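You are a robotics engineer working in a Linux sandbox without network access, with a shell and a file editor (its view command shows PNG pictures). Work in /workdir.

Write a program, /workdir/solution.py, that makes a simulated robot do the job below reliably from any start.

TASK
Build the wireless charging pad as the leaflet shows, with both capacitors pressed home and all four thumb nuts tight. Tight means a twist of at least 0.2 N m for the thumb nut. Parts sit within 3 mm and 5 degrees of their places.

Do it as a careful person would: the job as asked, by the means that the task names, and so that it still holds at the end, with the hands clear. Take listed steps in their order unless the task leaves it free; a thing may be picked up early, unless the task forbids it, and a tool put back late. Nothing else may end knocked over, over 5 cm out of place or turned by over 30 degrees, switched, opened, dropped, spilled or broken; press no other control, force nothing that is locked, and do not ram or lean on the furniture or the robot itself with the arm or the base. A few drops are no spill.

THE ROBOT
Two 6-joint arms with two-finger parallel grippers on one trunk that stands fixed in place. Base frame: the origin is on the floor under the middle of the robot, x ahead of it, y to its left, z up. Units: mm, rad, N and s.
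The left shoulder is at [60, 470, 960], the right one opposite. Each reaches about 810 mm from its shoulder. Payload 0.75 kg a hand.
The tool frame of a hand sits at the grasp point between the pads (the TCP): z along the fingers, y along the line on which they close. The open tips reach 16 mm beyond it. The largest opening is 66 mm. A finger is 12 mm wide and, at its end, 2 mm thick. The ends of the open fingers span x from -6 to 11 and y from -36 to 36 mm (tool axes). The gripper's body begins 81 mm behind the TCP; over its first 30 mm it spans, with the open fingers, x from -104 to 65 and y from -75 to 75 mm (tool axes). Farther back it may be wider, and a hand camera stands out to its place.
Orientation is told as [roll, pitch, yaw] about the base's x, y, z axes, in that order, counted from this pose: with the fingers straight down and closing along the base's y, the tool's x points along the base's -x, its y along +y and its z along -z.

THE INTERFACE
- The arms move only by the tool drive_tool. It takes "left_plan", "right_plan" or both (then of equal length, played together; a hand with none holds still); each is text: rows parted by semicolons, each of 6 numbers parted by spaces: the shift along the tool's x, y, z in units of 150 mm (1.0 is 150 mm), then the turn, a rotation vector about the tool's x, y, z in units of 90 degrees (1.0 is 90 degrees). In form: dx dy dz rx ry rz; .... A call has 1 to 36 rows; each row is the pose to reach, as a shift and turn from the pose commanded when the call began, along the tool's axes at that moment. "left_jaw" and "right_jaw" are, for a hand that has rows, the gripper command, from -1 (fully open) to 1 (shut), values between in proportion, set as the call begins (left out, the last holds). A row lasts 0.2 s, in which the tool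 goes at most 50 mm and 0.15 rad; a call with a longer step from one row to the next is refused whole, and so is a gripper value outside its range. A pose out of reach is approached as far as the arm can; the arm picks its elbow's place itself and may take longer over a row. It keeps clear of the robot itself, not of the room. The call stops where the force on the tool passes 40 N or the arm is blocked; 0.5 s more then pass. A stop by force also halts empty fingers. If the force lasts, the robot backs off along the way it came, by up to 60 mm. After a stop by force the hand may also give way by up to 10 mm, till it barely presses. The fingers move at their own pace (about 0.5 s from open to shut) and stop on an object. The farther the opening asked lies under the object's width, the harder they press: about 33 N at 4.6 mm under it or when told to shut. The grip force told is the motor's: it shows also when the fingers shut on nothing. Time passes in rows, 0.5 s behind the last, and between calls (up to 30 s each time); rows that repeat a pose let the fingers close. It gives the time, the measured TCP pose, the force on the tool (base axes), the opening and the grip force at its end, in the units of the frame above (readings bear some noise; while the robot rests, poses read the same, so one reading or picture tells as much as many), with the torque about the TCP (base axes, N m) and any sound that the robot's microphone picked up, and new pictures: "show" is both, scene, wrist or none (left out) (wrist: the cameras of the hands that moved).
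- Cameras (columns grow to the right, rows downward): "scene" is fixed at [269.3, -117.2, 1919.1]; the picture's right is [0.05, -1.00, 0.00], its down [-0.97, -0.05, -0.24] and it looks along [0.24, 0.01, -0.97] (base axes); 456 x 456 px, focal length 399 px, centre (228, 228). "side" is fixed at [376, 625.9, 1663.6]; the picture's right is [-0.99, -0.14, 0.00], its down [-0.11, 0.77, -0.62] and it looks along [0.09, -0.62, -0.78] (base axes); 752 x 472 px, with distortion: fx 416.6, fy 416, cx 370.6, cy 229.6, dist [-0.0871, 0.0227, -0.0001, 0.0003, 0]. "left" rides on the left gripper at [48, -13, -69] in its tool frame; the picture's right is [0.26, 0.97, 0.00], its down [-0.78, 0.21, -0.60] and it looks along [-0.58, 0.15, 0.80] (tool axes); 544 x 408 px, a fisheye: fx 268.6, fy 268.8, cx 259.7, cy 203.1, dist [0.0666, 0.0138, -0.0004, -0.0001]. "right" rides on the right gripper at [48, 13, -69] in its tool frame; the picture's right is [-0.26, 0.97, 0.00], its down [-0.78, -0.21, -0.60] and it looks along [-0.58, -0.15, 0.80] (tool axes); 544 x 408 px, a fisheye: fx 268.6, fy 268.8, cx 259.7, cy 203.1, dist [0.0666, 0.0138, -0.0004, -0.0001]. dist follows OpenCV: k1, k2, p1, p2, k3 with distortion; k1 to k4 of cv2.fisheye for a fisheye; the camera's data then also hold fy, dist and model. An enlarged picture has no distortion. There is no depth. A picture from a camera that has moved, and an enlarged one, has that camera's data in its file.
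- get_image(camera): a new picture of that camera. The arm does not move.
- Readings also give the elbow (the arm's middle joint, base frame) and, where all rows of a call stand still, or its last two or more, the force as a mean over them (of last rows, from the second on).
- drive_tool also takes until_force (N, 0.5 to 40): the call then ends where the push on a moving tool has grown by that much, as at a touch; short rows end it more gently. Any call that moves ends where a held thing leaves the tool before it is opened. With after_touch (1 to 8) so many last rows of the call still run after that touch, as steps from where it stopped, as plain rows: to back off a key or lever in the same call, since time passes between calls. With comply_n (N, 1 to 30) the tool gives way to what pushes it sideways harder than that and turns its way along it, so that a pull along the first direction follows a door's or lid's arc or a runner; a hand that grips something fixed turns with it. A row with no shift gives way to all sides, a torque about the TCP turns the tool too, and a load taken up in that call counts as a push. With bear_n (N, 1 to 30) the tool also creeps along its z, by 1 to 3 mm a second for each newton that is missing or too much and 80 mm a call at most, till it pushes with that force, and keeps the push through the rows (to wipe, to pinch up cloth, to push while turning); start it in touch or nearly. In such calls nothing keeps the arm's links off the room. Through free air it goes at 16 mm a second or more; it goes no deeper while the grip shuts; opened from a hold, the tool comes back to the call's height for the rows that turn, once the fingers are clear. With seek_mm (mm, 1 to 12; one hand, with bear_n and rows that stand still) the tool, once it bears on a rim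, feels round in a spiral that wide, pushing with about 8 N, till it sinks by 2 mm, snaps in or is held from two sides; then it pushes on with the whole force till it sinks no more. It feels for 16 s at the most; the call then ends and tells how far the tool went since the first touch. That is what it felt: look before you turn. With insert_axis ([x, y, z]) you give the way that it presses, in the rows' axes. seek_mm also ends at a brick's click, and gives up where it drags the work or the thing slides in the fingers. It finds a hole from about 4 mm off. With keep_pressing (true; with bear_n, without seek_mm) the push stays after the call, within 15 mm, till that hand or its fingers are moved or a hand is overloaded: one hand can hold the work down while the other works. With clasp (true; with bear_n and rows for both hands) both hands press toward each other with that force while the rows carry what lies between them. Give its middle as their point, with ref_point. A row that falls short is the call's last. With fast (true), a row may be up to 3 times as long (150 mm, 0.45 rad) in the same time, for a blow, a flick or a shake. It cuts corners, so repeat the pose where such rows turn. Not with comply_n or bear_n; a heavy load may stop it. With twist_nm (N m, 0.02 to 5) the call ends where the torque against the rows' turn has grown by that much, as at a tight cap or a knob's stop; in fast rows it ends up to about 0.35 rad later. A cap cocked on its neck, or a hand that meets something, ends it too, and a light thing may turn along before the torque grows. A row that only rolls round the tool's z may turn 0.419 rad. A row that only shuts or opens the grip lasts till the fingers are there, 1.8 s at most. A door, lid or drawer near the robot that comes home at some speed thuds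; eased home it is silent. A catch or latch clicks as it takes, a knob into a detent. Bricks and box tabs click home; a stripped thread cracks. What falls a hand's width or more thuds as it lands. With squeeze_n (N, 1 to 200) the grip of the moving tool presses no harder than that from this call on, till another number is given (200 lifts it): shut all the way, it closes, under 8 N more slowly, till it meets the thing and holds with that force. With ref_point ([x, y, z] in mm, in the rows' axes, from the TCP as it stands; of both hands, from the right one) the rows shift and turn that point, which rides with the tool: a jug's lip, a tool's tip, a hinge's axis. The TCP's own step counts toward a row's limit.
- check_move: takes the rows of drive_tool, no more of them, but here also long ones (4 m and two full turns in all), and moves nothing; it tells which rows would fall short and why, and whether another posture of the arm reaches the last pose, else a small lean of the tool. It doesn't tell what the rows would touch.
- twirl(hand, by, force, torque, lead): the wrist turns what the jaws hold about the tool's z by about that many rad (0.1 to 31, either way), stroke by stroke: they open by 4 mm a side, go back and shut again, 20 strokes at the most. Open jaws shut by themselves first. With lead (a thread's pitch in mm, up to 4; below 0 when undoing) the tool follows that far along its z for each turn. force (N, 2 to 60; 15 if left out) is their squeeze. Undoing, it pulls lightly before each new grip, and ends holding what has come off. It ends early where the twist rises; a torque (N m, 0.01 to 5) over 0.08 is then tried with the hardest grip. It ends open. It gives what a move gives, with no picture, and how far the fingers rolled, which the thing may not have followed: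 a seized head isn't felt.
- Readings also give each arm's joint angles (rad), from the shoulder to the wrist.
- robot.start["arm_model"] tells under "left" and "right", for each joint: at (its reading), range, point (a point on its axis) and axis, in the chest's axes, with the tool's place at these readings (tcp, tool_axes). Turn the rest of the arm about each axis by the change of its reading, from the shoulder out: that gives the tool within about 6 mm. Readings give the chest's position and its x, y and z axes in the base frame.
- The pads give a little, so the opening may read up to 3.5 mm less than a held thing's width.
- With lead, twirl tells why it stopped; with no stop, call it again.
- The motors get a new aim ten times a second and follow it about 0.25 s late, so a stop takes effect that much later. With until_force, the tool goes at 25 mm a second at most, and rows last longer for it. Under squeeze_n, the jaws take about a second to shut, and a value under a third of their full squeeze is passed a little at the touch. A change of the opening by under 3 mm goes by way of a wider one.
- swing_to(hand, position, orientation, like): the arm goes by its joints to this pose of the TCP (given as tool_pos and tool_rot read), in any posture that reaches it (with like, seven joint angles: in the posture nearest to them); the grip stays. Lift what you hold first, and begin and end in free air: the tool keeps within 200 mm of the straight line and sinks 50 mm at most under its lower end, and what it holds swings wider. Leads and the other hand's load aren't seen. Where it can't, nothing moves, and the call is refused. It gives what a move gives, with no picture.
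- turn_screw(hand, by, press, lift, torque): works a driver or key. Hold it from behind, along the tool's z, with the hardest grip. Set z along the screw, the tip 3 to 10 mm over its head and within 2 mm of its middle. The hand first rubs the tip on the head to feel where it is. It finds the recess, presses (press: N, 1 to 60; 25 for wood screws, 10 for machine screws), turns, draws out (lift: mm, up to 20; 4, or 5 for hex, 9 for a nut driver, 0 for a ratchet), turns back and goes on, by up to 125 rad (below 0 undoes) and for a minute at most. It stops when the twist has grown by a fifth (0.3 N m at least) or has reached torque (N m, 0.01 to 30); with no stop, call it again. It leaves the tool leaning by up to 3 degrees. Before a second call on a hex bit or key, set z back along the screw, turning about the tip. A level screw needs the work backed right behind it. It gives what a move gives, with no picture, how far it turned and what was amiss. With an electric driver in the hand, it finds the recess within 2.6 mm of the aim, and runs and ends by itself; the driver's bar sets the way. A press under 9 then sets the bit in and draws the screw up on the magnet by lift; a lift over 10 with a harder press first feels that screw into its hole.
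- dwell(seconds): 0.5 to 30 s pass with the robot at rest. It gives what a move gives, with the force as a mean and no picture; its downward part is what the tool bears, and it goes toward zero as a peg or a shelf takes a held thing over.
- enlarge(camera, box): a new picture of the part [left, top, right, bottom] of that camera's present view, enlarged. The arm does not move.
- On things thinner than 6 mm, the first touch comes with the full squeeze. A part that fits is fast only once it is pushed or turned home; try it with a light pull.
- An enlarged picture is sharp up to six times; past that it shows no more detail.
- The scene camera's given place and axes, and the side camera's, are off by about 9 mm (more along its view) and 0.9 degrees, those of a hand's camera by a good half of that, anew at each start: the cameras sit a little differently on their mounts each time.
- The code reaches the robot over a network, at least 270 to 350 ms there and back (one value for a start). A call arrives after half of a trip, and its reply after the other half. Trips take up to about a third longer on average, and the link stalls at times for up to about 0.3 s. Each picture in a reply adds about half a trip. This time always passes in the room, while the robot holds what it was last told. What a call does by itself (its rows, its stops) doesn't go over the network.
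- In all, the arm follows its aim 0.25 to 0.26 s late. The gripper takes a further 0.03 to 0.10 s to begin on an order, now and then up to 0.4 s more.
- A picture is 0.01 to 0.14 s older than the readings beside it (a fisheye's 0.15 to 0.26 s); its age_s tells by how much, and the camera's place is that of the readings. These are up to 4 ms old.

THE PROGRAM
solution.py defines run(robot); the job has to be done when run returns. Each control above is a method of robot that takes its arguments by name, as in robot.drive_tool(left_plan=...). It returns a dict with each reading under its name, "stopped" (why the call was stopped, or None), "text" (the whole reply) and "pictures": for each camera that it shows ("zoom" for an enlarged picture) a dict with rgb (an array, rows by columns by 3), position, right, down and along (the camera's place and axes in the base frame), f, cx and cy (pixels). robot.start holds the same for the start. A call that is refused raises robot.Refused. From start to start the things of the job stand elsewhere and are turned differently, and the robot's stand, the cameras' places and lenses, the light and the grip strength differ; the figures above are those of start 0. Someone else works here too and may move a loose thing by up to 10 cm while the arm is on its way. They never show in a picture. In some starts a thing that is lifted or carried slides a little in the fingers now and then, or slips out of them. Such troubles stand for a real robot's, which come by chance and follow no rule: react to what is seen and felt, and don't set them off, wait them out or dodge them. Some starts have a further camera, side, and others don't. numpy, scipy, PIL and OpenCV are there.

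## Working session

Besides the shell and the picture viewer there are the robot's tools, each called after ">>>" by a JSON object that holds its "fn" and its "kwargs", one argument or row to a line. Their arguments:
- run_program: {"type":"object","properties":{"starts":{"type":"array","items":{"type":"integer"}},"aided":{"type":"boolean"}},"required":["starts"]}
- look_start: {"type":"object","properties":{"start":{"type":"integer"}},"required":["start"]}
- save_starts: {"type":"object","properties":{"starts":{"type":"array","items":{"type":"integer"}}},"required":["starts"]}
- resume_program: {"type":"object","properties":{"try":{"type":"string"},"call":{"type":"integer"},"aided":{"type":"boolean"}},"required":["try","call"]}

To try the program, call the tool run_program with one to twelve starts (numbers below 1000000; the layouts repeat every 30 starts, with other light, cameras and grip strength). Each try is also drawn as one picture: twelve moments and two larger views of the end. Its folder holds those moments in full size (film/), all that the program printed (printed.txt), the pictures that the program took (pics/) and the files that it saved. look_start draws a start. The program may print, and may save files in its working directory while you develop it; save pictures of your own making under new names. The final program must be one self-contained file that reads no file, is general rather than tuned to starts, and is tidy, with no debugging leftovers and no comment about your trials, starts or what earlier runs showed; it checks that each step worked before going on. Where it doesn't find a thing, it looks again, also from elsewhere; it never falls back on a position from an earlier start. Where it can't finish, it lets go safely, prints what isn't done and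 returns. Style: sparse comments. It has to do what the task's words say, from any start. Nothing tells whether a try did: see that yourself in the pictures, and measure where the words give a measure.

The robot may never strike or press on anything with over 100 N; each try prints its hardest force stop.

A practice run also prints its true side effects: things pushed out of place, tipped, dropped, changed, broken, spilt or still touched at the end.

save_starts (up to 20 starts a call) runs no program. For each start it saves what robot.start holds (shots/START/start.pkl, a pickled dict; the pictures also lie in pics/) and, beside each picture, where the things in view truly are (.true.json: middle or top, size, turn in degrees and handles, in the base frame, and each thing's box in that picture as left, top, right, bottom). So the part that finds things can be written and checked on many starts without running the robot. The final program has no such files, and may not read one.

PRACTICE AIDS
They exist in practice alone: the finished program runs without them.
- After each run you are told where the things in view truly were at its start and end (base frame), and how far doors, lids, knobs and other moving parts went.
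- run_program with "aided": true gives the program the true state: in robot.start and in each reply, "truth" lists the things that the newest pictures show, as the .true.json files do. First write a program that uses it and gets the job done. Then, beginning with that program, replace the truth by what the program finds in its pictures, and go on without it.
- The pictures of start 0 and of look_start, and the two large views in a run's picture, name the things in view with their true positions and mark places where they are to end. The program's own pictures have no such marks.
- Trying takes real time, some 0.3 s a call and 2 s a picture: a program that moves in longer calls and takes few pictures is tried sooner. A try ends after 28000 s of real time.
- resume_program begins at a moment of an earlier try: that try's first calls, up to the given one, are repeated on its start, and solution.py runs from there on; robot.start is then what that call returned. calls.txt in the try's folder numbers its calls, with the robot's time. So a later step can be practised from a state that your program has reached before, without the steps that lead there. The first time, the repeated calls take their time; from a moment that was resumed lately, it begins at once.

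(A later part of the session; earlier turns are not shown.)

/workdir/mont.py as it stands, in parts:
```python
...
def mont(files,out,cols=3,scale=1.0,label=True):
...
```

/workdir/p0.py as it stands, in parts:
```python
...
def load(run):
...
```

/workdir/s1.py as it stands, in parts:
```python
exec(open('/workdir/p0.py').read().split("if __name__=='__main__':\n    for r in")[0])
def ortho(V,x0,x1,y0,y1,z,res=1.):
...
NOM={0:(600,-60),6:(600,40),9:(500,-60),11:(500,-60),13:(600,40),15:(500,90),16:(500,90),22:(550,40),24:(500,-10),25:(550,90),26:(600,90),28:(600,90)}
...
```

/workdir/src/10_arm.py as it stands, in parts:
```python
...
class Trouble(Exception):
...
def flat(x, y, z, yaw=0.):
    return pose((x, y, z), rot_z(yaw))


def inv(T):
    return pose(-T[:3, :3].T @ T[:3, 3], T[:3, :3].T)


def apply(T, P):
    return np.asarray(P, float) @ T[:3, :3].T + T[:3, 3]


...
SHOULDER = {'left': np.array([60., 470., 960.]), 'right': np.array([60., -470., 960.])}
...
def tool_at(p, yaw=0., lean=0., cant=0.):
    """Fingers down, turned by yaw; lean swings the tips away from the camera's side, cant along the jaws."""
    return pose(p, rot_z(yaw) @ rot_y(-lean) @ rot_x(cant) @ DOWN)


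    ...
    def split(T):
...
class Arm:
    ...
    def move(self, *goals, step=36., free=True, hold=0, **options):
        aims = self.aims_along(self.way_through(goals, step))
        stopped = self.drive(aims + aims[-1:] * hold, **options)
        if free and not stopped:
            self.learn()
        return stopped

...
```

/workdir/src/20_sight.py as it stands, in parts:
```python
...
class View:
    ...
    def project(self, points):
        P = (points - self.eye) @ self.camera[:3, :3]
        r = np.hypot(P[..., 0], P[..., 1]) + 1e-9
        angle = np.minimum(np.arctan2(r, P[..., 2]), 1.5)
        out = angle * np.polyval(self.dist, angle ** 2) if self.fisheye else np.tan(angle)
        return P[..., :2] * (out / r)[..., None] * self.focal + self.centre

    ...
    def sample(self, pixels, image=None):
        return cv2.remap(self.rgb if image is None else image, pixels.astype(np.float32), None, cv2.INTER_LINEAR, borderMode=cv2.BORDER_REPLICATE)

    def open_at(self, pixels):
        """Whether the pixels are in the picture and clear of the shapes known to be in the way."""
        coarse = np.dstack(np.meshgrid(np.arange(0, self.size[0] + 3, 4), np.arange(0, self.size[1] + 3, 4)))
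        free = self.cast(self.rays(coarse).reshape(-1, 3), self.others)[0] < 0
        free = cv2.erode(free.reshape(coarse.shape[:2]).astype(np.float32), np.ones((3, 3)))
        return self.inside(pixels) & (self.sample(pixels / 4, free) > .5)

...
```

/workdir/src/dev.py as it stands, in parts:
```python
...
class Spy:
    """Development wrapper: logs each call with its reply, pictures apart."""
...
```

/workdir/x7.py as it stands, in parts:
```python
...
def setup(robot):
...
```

View /workdir/v/a.png

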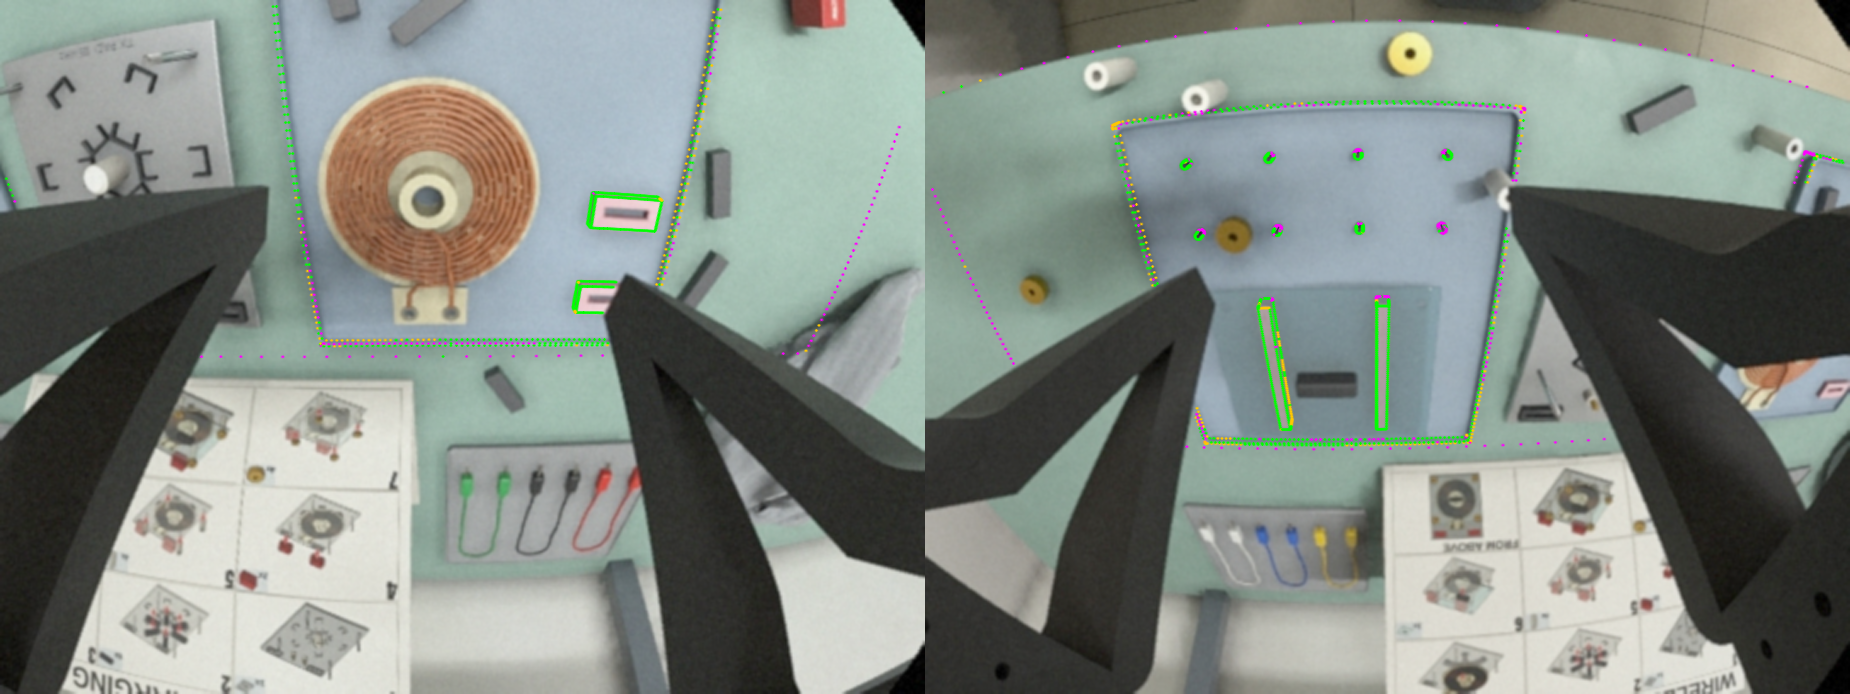

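```bash
cd /workdir && cat > s3.py <<'E'
exec(open('/workdir/s1.py').read().split("if __name__=='__main__':\n  ims")[0])
S={}
for s in NOM:
    L,A,V,base,truth,X=load(f'010_start{s}'); N=X@flat(*NOM[s],740)
    for side in SHOULDER:
        ref=[]
        for v in V:
            if v.tag!='survey' or v.side!=side: continue
            def at(P):
                px=v.project(np.array(P,float))[None]; ok=v.open_at(px)[0]; return np.log(v.sample(px)[0][ok]+12)@OPPONENT.T
            m=at(apply(N,[(x,y,0) for x in (-195,-100,0,100) for y in (-480,-440,-115,115,440,480)]+[(-195,y,0) for y in range(-400,400,40)]))
            if len(m)<4: continue
            m=np.median(m,0); ref.append(m)
            S.setdefault('tray',[]).extend(at(apply(N,[(x,y,5) for x in (-150,-110) for y in (-380,-150,170,250,350)]))-m)
            S.setdefault('pink',[]).extend(at(apply(N,[(33,357,12),(17,357,12)]))-m)
            S.setdefault('plate',[]).extend(at(apply(base,[(-50,50,10),(-50,-50,10),(50,55,10),(50,-55,10)]))-m)
            for t in truth:
                c=np.array([*t['centre'][:2],t['foot_top_z'][1]-1]); d={'spacer':[6,0,1],'thumb nut':[8,0,1],'film capacitor':[0,0,-12],'copper coil':[30,0,-17],'ferrite bar':[0,0,0],'clear cover':[0,0,0]}.get(t['name'])
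                if d: S.setdefault(t['name'],[]).extend(at([apply(X,c+d)])-m)
        print(s,side,np.mean(ref,0),np.std(ref,0))
for k,v in S.items(): print(k,len(v),*[np.percentile(np.array(v)[:,j],[3,25,50,75,97]) for j in range(3)])
E
python3 s3.py
```

```text
0 left [ 4.99 -0.12 -0.09] [0.04 0.   0.  ]
0 right [ 4.91 -0.12 -0.11] [0.1  0.01 0.01]
6 left [ 5.15 -0.14 -0.1 ] [0.05 0.   0.  ]
6 right [ 5.   -0.14 -0.08] [0.09 0.   0.  ]
9 left [ 5.16 -0.18 -0.08] [0.07 0.   0.  ]
9 right [ 5.01 -0.19 -0.07] [0.02 0.01 0.01]
11 left [ 5.1  -0.04 -0.17] [0.12 0.01 0.  ]
11 right [ 5.02 -0.13 -0.12] [0.12 0.01 0.01]
13 left [ 5.36 -0.18 -0.05] [0.05 0.   0.  ]
13 right [ 5.04 -0.12 -0.08] [0.05 0.01 0.  ]
15 left [ 5.13 -0.14 -0.13] [0.06 0.   0.  ]
15 right [ 4.92 -0.17 -0.11] [0.07 0.01 0.  ]
16 left [ 5.25 -0.14 -0.1 ] [0.07 0.   0.  ]
16 right [ 5.08 -0.17 -0.1 ] [0.07 0.01 0.  ]
22 left [ 5.14 -0.18 -0.06] [0.05 0.   0.  ]
22 right [ 4.94 -0.15 -0.08] [0.11 0.01 0.01]
24 left [ 5.02 -0.19 -0.08] [0.1 0.  0. ]
24 right [ 5.03 -0.17 -0.09] [0.07 0.01 0.01]
25 left [ 5.06 -0.2  -0.08] [0.05 0.   0.  ]
25 right [ 4.98 -0.17 -0.1 ] [0.05 0.01 0.01]
26 left [ 5.38 -0.22 -0.01] [0.08 0.02 0.01]
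26 right [ 5.19 -0.22 -0.03] [0.11 0.01 0.01]
28 left [ 5.14 -0.17 -0.07] [0.06 0.01 0.  ]
28 right [ 4.97 -0.16 -0.09] [0.17 0.01 0.01]
tray 506 [-0.74 -0.13 -0.    0.08  0.21] [0.04 0.05 0.06 0.07 0.17] [0.06 0.15 0.16 0.17 0.18]
pink 100 [-0.15  0.14  0.19  0.25  0.35] [0.21 0.31 0.38 0.42 0.45] [0.09 0.11 0.11 0.12 0.14]
plate 218 [-0.29 -0.11 -0.02  0.22  0.55] [0.15 0.16 0.16 0.17 0.18] [0.04 0.06 0.07 0.08 0.1 ]
ferrite bar 309 [-0.69 -0.52 -0.42 -0.33 -0.21] [0.11 0.16 0.17 0.18 0.19] [0.06 0.08 0.09 0.09 0.11]
copper coil 36 [-0.73 -0.51 -0.41 -0.31 -0.24] [0.56 0.58 0.61 0.64 0.7 ] [-0.35 -0.27 -0.24 -0.22 -0.19]
clear cover 44 [-1.01 -0.89 -0.81 -0.63 -0.49] [0.12 0.15 0.16 0.16 0.18] [0.06 0.08 0.09 0.09 0.11]
spacer 167 [-0.13  0.2   0.33  0.42  0.56] [0.05 0.14 0.16 0.18 0.2 ] [-0.01  0.01  0.03  0.04  0.09]
film capacitor 102 [-0.91 -0.57 -0.47 -0.31  0.14] [0.43 0.95 1.08 1.17 1.26] [-0.02  0.01  0.02  0.04  0.06]
thumb nut 48 [-0.79 -0.62 -0.48 -0.3   0.27] [0.22 0.38 0.41 0.43 0.45] [-0.92 -0.88 -0.84 -0.77 -0.54]
```

```bash
cd /workdir
cat > e9.py <<'E'
def run(robot):
    robot=Spy(robot); (L,R),base,X=setup(robot); robot.tag='hand'
    R.move(tool_at((360,-130,1060),1.1,1.0))
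    for yaw in (1.1,-.47,-2.04,-3.3):
        L.move(tool_at((440,70,1010),yaw),hold=2,look=True); R.move(R.tool,hold=1,look=True)
E
./build.sh src/10_arm.py src/20_sight.py src/30_parts.py src/40_find.py src/dev.py x7.py e9.py
```

```text
(no output)
```

>>> {"fn": "run_program", "kwargs": {
  "starts": [14],
  "aided": true
}}

```text
start 14: the program ran to its end; ended at 99 s after 28 calls; force stops 0; side effects: none; picture: runs/013_start14/film.png
truly, at the start (base frame, mm): pad base middle [500.0, 90.0, 774.0], turned -90.0 degrees; ferrite bar middle [336.0, 150.0, 746.0], turned -1.0 degrees; ferrite bar middle [348.0, 330.0, 751.0], turned 74.0 degrees; ferrite bar middle [293.0, 255.0, 746.0], turned -77.0 degrees; ferrite bar middle [432.0, 557.0, 746.0], turned -64.0 degrees; ferrite bar middle [297.0, 490.0, 746.0], turned 68.0 degrees; ferrite bar middle [380.0, 250.0, 751.0], turned 0.0 degrees; copper coil middle [531.0, 310.0, 757.0], turned -90.0 degrees; clear cover middle [541.0, -175.0, 770.0], turned -90.0 degrees; spacer middle [652.0, -108.0, 760.0], turned -179.0 degrees; spacer middle [295.0, -358.0, 760.0], turned -43.0 degrees; spacer middle [426.0, -255.0, 765.0], turned 5.0 degrees; spacer middle [307.0, -126.0, 760.0], turned -90.0 degrees; film capacitor middle [704.0, 347.0, 758.0], turned -97.0 degrees; film capacitor middle [434.0, 454.0, 763.0], turned -103.0 degrees; thumb nut middle [346.0, 66.0, 747.0], turned 88.0 degrees
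truly, at the end (base frame, mm): pad base middle [500.0, 90.0, 774.0], turned -90.0 degrees; ferrite bar middle [336.0, 150.0, 746.0], turned -1.0 degrees; ferrite bar middle [348.0, 330.0, 751.0], turned 74.0 degrees; ferrite bar middle [293.0, 255.0, 746.0], turned -77.0 degrees; ferrite bar middle [432.0, 557.0, 746.0], turned -64.0 degrees; ferrite bar middle [297.0, 490.0, 746.0], turned 68.0 degrees; ferrite bar middle [380.0, 250.0, 751.0], turned 0.0 degrees; copper coil middle [531.0, 310.0, 757.0], turned -90.0 degrees; clear cover middle [541.0, -175.0, 770.0], turned -90.0 degrees; spacer middle [652.0, -108.0, 760.0], turned -179.0 degrees; spacer middle [295.0, -358.0, 760.0], turned -43.0 degrees; spacer middle [426.0, -255.0, 765.0], turned 5.0 degrees; spacer middle [307.0, -126.0, 760.0], turned -90.0 degrees; film capacitor middle [704.0, 347.0, 758.0], turned -97.0 degrees; film capacitor middle [434.0, 454.0, 763.0], turned -103.0 degrees; thumb nut middle [346.0, 66.0, 747.0], turned 88.0 degrees
```

```bash
cd /workdir && cat > h1.py <<'E'
exec(open('/workdir/p0.py').read().split("if __name__=='__main__':\n    for r in")[0])
L,A,V,base,truth,X=load('013_start14'); V=[v for v in V if v.tag=='hand']; ims=[]
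for l,r in zip(V[::2],V[1::2]):
    T=l.tool; d=apply(inv(T),r.eye); ax=0 if abs(d[1])>abs(d[0]) else 1; print(d)
    u,w=np.meshgrid(np.arange(-130,130,.5),np.arange(-220,30,.5)); P=np.zeros(u.shape+(3,)); P[...,ax]=u; P[...,2]=w
    im=r.sample(r.project(apply(T,P))); im=np.uint8(255*(im/255)**.45)[:,:,::-1].copy()
    for k in range(-120,130,40): c=int((k+130)*2); cv2.line(im,(c,0),(c,500),(0,255,255),1); cv2.putText(im,'xy'[ax]+str(k),(c+2,12),0,.4,(0,0,255),1)
    for k in range(-200,30,40): c=int((k+220)*2); cv2.line(im,(0,c),(520,c),(0,255,255),1); cv2.putText(im,str(k),(2,c-2),0,.4,(0,0,255),1)
    ims.append(im)
mont(ims,'v/a.png',4,1)
E
python3 h1.py
```

```text
[308.3   -6.83 -44.39]
[  -6.99 -307.35  -45.18]
[-310.56    9.25  -22.45]
[-93.3  294.39 -47.09]
```

View /workdir/v/a.png

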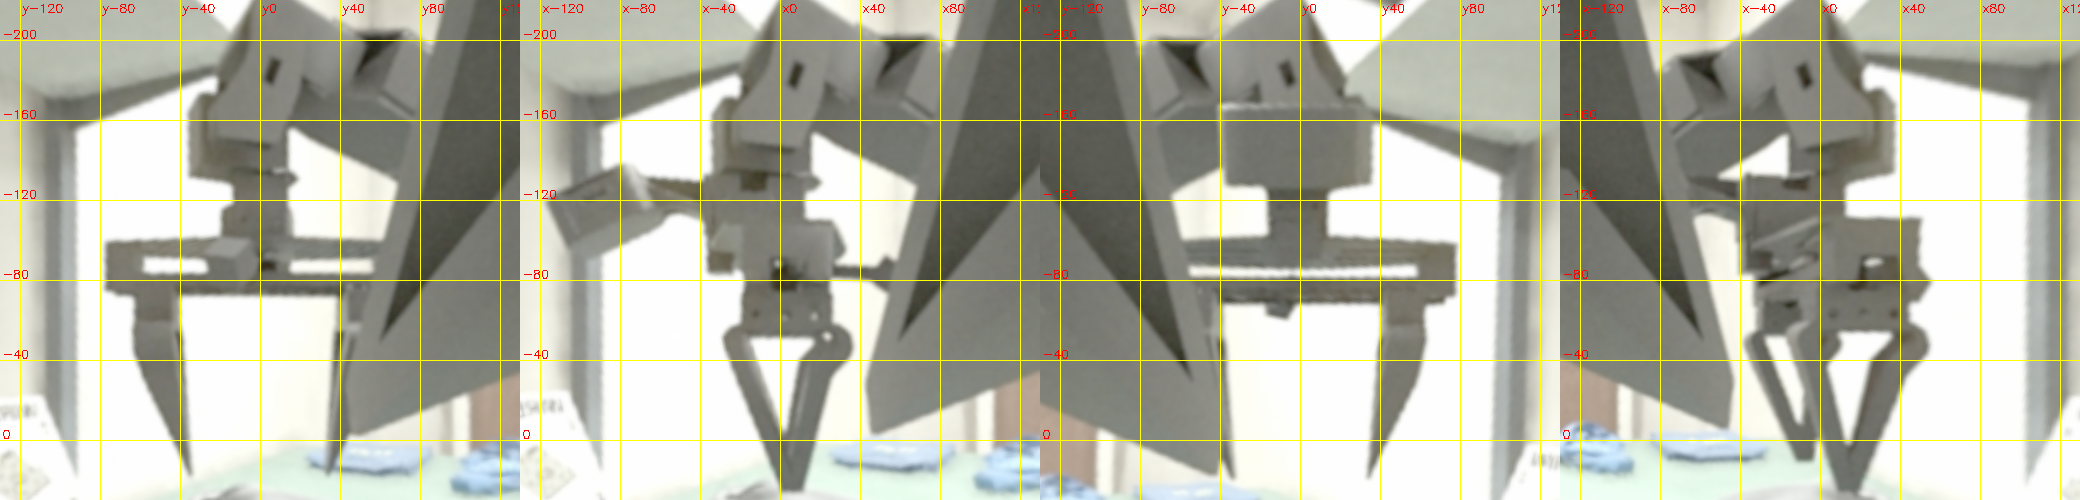

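```bash
cd /workdir && ls && wc -l src/*.py
```

```text
build.sh
c1.py
c2.py
c3.py
c4.py
e1.py
e2.py
e3.py
e4.py
e5.py
e6.py
e7.py
e8.py
e9.py
f1.py
f2.py
f3.py
g1.py
g2.py
g3.py
geo.py
h1.py
kin.py
m1.py
mont.py
off.py
p0.py
p1.py
p2.py
p3.py
pics
q1.py
q2.py
q3.py
q4.py
runs
s1.py
s2.py
s3.py
shots
solution.py
src
start0
t.py
v
x7.py
xlib.py
  337 src/10_arm.py
  269 src/20_sight.py
   48 src/30_parts.py
   74 src/40_find.py
   32 src/dev.py
  760 total
```

```bash
cd /workdir && cat src/10_arm.py
```

```text
"""Builds the wireless charging pad. Units: mm, rad, N."""
import itertools

import cv2
import numpy as np
from scipy import ndimage
from scipy.optimize import least_squares
from scipy.spatial.transform import Rotation

PI = np.pi
DEG = PI / 180
UP = np.array([0., 0., 1.])
BENCH = 740.


class Trouble(Exception):
    """A step did not work out."""


# ---------------------------------------------------------------- rigid motions

def rot_x(a):
    c, s = np.cos(a), np.sin(a)
    return np.array([[1, 0, 0], [0, c, -s], [0, s, c]])


def rot_y(a):
    c, s = np.cos(a), np.sin(a)
    return np.array([[c, 0, s], [0, 1, 0], [-s, 0, c]])


def rot_z(a):
    c, s = np.cos(a), np.sin(a)
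    return np.array([[c, -s, 0], [s, c, 0], [0, 0, 1]])


def rot_exp(v):
    return cv2.Rodrigues(np.array(v, float))[0]


def rot_log(R):
    v = np.array([R[2, 1] - R[1, 2], R[0, 2] - R[2, 0], R[1, 0] - R[0, 1]]) / 2
    sine, cosine = norm(v), (R[0, 0] + R[1, 1] + R[2, 2] - 1) / 2
    if cosine < -.9:
        return Rotation.from_matrix(R[:3, :3]).as_rotvec()
    return v * (np.arctan2(sine, cosine) / sine if sine > 1e-9 else 1)


def pose(p=(0, 0, 0), R=None):
    T = np.eye(4)
    T[:3, 3] = p
    if R is not None:
        T[:3, :3] = R
    return T


def flat(x, y, z, yaw=0.):
    return pose((x, y, z), rot_z(yaw))


def inv(T):
    return pose(-T[:3, :3].T @ T[:3, 3], T[:3, :3].T)


def apply(T, P):
    return np.asarray(P, float) @ T[:3, :3].T + T[:3, 3]


def shifted(T, d):
    return pose(T[:3, 3] + d, T[:3, :3])


def raised(T, dz):
    return shifted(T, UP * dz)


def nudged(T, step):
    return pose(T[:3, 3] + step[:3], rot_exp(step[3:]) @ T[:3, :3])


def difference(T, start):
    return np.r_[T[:3, 3] - start[:3, 3], rot_log(T @ inv(start))]


def mean_pose(poses):
    return nudged(poses[0], np.mean([difference(T, poses[0]) for T in poses], 0))


def yaw_of(T):
    return np.arctan2(T[1, 0], T[0, 0])


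def tilt_of(T):
    return np.arccos(np.clip(T[2, 2], -1, 1))


def wrap(a, period=2 * PI):
    return (a + period / 2) % period - period / 2


def norm(v):
    return float(np.linalg.norm(v))


def unit(v):
    return v / np.maximum(np.linalg.norm(v, axis=-1, keepdims=True), 1e-9)


def gap(A, B):
    return norm(A[:2, 3] - B[:2, 3])


# ---------------------------------------------------------------- arm kinematics

SHOULDER = {'left': np.array([60., 470., 960.]), 'right': np.array([60., -470., 960.])}
UPPER, FORE, HAND = 305.85, 300., 199.7
DOWN = np.diag([-1., 1., -1.])
FLANGE = np.array([[0., 0., 1.], [0., 1., 0.], [-1., 0., 0.]])
STIFFNESS = np.array([30., 100., 82., 11., 30., 10.]) * 1000


def chain(side, q):
    """The tool's pose, and a point on each joint's axis with that axis."""
    A0 = rot_z(q[0])
    A1 = A0 @ rot_y(q[1])
    A2 = A1 @ rot_y(q[2])
    A3 = A2 @ rot_x(q[3])
    A4 = A3 @ rot_y(q[4])
    s = SHOULDER[side]
    e = s + UPPER * A1[:, 0]
    w = e + FORE * A2[:, 0]
    T = pose(w + HAND * A4[:, 0], A4 @ rot_x(q[5]) @ FLANGE)
    return T, np.array([s, s, e, w, w, w]), np.array([UP, A0[:, 1], A0[:, 1], A2[:, 0], A3[:, 1], A4[:, 0]])


def fk(side, q):
    return chain(side, q)[0]


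def jacobian(side, q):
    T, points, axes = chain(side, q)
    return np.vstack([np.cross(axes, T[:3, 3] - points).T, axes.T])


def ik(side, T):
    w = T[:3, 3] - HAND * T[:3, 2] - SHOULDER[side]
    r = np.hypot(w[0], w[1])
    bend = np.arccos(np.clip((w @ w - UPPER ** 2 - FORE ** 2) / (2 * UPPER * FORE), -1, 1))
    waist = np.arctan2(w[1], w[0])
    lift = -np.arctan2(w[2], r) - np.arctan2(FORE * np.sin(bend), UPPER + FORE * np.cos(bend))
    M = (rot_z(waist) @ rot_y(lift + bend)).T @ T[:3, :3] @ FLANGE.T
    return np.array([waist, lift, bend, np.arctan2(M[1, 0], -M[2, 0]),
                     np.arccos(np.clip(M[0, 0], -1, 1)), np.arctan2(M[0, 1], M[0, 2])])


def tool_at(p, yaw=0., lean=0., cant=0.):
    """Fingers down, turned by yaw; lean swings the tips away from the camera's side, cant along the jaws."""
    return pose(p, rot_z(yaw) @ rot_y(-lean) @ rot_x(cant) @ DOWN)


def weight_on(side, q):
    """The arm's own weight as each joint bears it, in rough proportion."""
    T, _, axes = chain(side, q)
    hand = axes @ np.cross(T[:3, 2], -UP)
    a, b = np.cos(q[1]), np.cos(q[1] + q[2])
    return np.array([0, .65 * a + .34 * b + .12 * hand[1], b, hand[3], hand[4], 0])


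def between(side, A, B):
    """A straight way from A to B on which the wrist rolls within its range."""
    def split(T):
        q = ik(side, T)
        M = rot_z(-q[0]) @ T[:3, :3] @ DOWN
        axis = np.cross(UP, M[:, 2])
        swing = unit(axis) * tilt_of(M)
        roll = yaw_of(rot_exp(-swing) @ M)
        roll += 2 * PI * np.round((-q[5] - roll) / (2 * PI))
        return np.r_[T[:3, 3], swing, q[0], roll]

    a, b = split(A), split(B)

    def at(t):
        v = a + (b - a) * t
        return pose(v[:3], rot_z(v[6]) @ rot_exp(v[3:6]) @ rot_z(v[7]) @ DOWN)

    turn = np.hypot(abs(b[6] + b[7] - a[6] - a[7]), norm(b[3:6] - a[3:6]) + abs(b[6] - a[6]) * max(norm(a[3:6]), norm(b[3:6])))
    return at, norm(b[:3] - a[:3]), turn


def paced(length, turn, step, ease=True):
    """Shares of a way at which its rows lie; the last ones are short."""
    size = max(length, turn * step / .125, 1e-6)
    steps, last = [], 2.5 if ease else step
    while sum(steps) < size:
        steps.append(min(last, step))
        last *= 2.2
    if ease and len(steps) > 4:
        steps.append(steps[-1] / 3)
    return np.cumsum(steps[::-1]) / sum(steps)


class Arm:
    """One soft arm. Its aims are set off by each joint's sag and friction, so that it stops where it is meant to."""

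    SAG = np.array([0, 26., 11.9, 7.3, 7.3, 0]) / 1000
    PLAY = np.array([4.2, 13., 8.5, 2.4, 2., 4.8]) / 1000
    STILL = np.array([.5, .6, .8, 1.2, 1.5, 2.]) / 1000

    def __init__(self, robot, side):
        self.robot, self.side = robot, side
        self.offset, self.root = np.zeros(6), np.eye(4)
        self.trim = np.zeros((2, 6))
        self.load = 0.
        self.jaw = 66.
        self.mounts = []
        self.note(robot.start)
        self.mount = self.told_mount
        self.aim = self.read.copy()
        self.synced = False

    def note(self, reply):
        side = self.side
        self.reply = reply
        turn = Rotation.from_euler('xyz', reply[side + '_tool_rot']).as_matrix()
        self.read = pose(reply[side + '_tool_pos'], turn @ DOWN)
        self.force = np.array(reply[side + '_wrist_force'], float)
        self.moment = np.array(reply[side + '_moment'], float)
        self.width = float(reply[side + '_gripper_width'])
        self.picture = (reply.get('pictures') or {}).get(side)
        if self.picture is not None:
            if len(self.mounts) < 10:
                self.mounts.append(inv(self.read) @ camera_pose(self.picture))
                self.told_mount = mean_pose(self.mounts)
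            self.read = camera_pose(self.picture) @ inv(self.told_mount)
        self.q = ik(side, self.read)

    @property
    def tool(self):
        return self.root @ fk(self.side, self.q + self.offset)

    def joints_for(self, T):
        return ik(self.side, inv(self.root) @ T) - self.offset

    def aim_for(self, q, way, push=None):
        force = -UP * self.load - (0 if push is None else push)
        sag = self.SAG * weight_on(self.side, q) + jacobian(self.side, q)[:3].T @ force / STIFFNESS
        trim = self.trim.mean(0) + way * (self.trim[0] - self.trim[1]) / 2
        return q - sag + way * self.PLAY + trim

    def aims_along(self, poses, push=None):
        q = [self.q] + [self.joints_for(T) for T in poses]
        way, turned, aims = np.zeros(6), self.q.copy(), []
        for k in range(1, len(q)):
            moved = np.abs(q[k] - turned) > self.STILL
            way = np.where(moved, np.sign(q[k] - turned), way)
            turned = np.where(moved, q[k], turned)
            aims.append(fk(self.side, self.aim_for(q[k], way, push)))
        self.way, self.goal = way, q[-1]
        return aims

    def rows_for(self, aims):
        rows = []
        for T in aims:
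            D = inv(self.aim) @ T
            rows.append(' '.join('%.6f' % v for v in np.r_[D[:3, 3] / 150, rot_log(D) / (PI / 2)]))
        return '; '.join(rows)

    def learn(self):
        goal = fk(self.side, self.goal)
        miss = np.r_[goal[:3, 3] - self.read[:3, 3], .3 * rot_log(goal @ inv(self.read))]
        short = np.clip(np.linalg.solve(jacobian(self.side, self.q), miss), -.02, .02)
        self.trim += np.array([self.way > 0, self.way < 0]) * .45 * short + (self.way != 0) * .2 * short
        self.trim -= .1 * (self.trim - self.trim.mean(0))

    def sync(self):
        """Makes the commanded pose a known one. Needs free air."""
        T = fk(self.side, self.aim_for(self.q, np.zeros(6)))
        turn = Rotation.from_matrix(T[:3, :3] @ DOWN).as_euler('xyz')
        self.note(self.robot.swing_to(hand=self.side, position=T[:3, 3].tolist(), orientation=turn.tolist()))
        self.aim, self.synced = T, True

    def drive(self, aims, jaw=None, look=False, **options):
        aims = close_steps(self.aim, aims)
        for k in range(0, len(aims), 36):
            part = aims[k:k + 36]
            call = {self.side + '_plan': self.rows_for(part), **options}
            if jaw is not None:
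                call[self.side + '_jaw'] = float(np.clip(1 - jaw / 33, -1, 1))
                self.jaw = jaw
            if look and k + 36 >= len(aims):
                call['show'] = 'wrist'
            self.note(self.robot.drive_tool(**call))
            self.aim = part[-1]
            if self.reply['stopped']:
                self.aim, self.synced = fk(self.side, self.aim_for(self.q, np.zeros(6))), False
                break
        return self.reply['stopped']

    def way_through(self, goals, step):
        poses, start = [], self.tool
        for k, goal in enumerate(goals):
            at, length, turn = between(self.side, start, goal)
            poses += [at(t) for t in paced(length, turn, step, k == len(goals) - 1)]
            start = goal
        return poses

    def move(self, *goals, step=36., free=True, hold=0, **options):
        aims = self.aims_along(self.way_through(goals, step))
        stopped = self.drive(aims + aims[-1:] * hold, **options)
        if free and not stopped:
            self.learn()
        return stopped

    def settle(self, goal, tolerance=.7, tries=5, **options):
        for _ in range(tries):
            now = self.tool
            turn = norm(rot_log(goal @ inv(now)))
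            if norm(goal[:3, 3] - now[:3, 3]) < tolerance and turn < .012:
                return True
            self.move(goal if turn > .007 else pose(goal[:3, 3], now[:3, :3]), **options)
        return False


def close_steps(start, aims):
    """Splits rows that are longer than a row may be."""
    out = []
    for T in aims:
        d, w = T[:3, 3] - start[:3, 3], rot_log(T @ inv(start))
        n = int(max(norm(d) / 49, norm(w) / .147)) + 1
        out += [pose(start[:3, 3] + d * k / n, rot_exp(w * k / n) @ start[:3, :3]) for k in range(1, n)] + [T]
        start = T
    return out


def camera_pose(picture):
    axes = np.array([picture['right'], picture['down'], picture['along']], float).T
    return pose(picture['position'], Rotation.from_matrix(axes).as_matrix())
```

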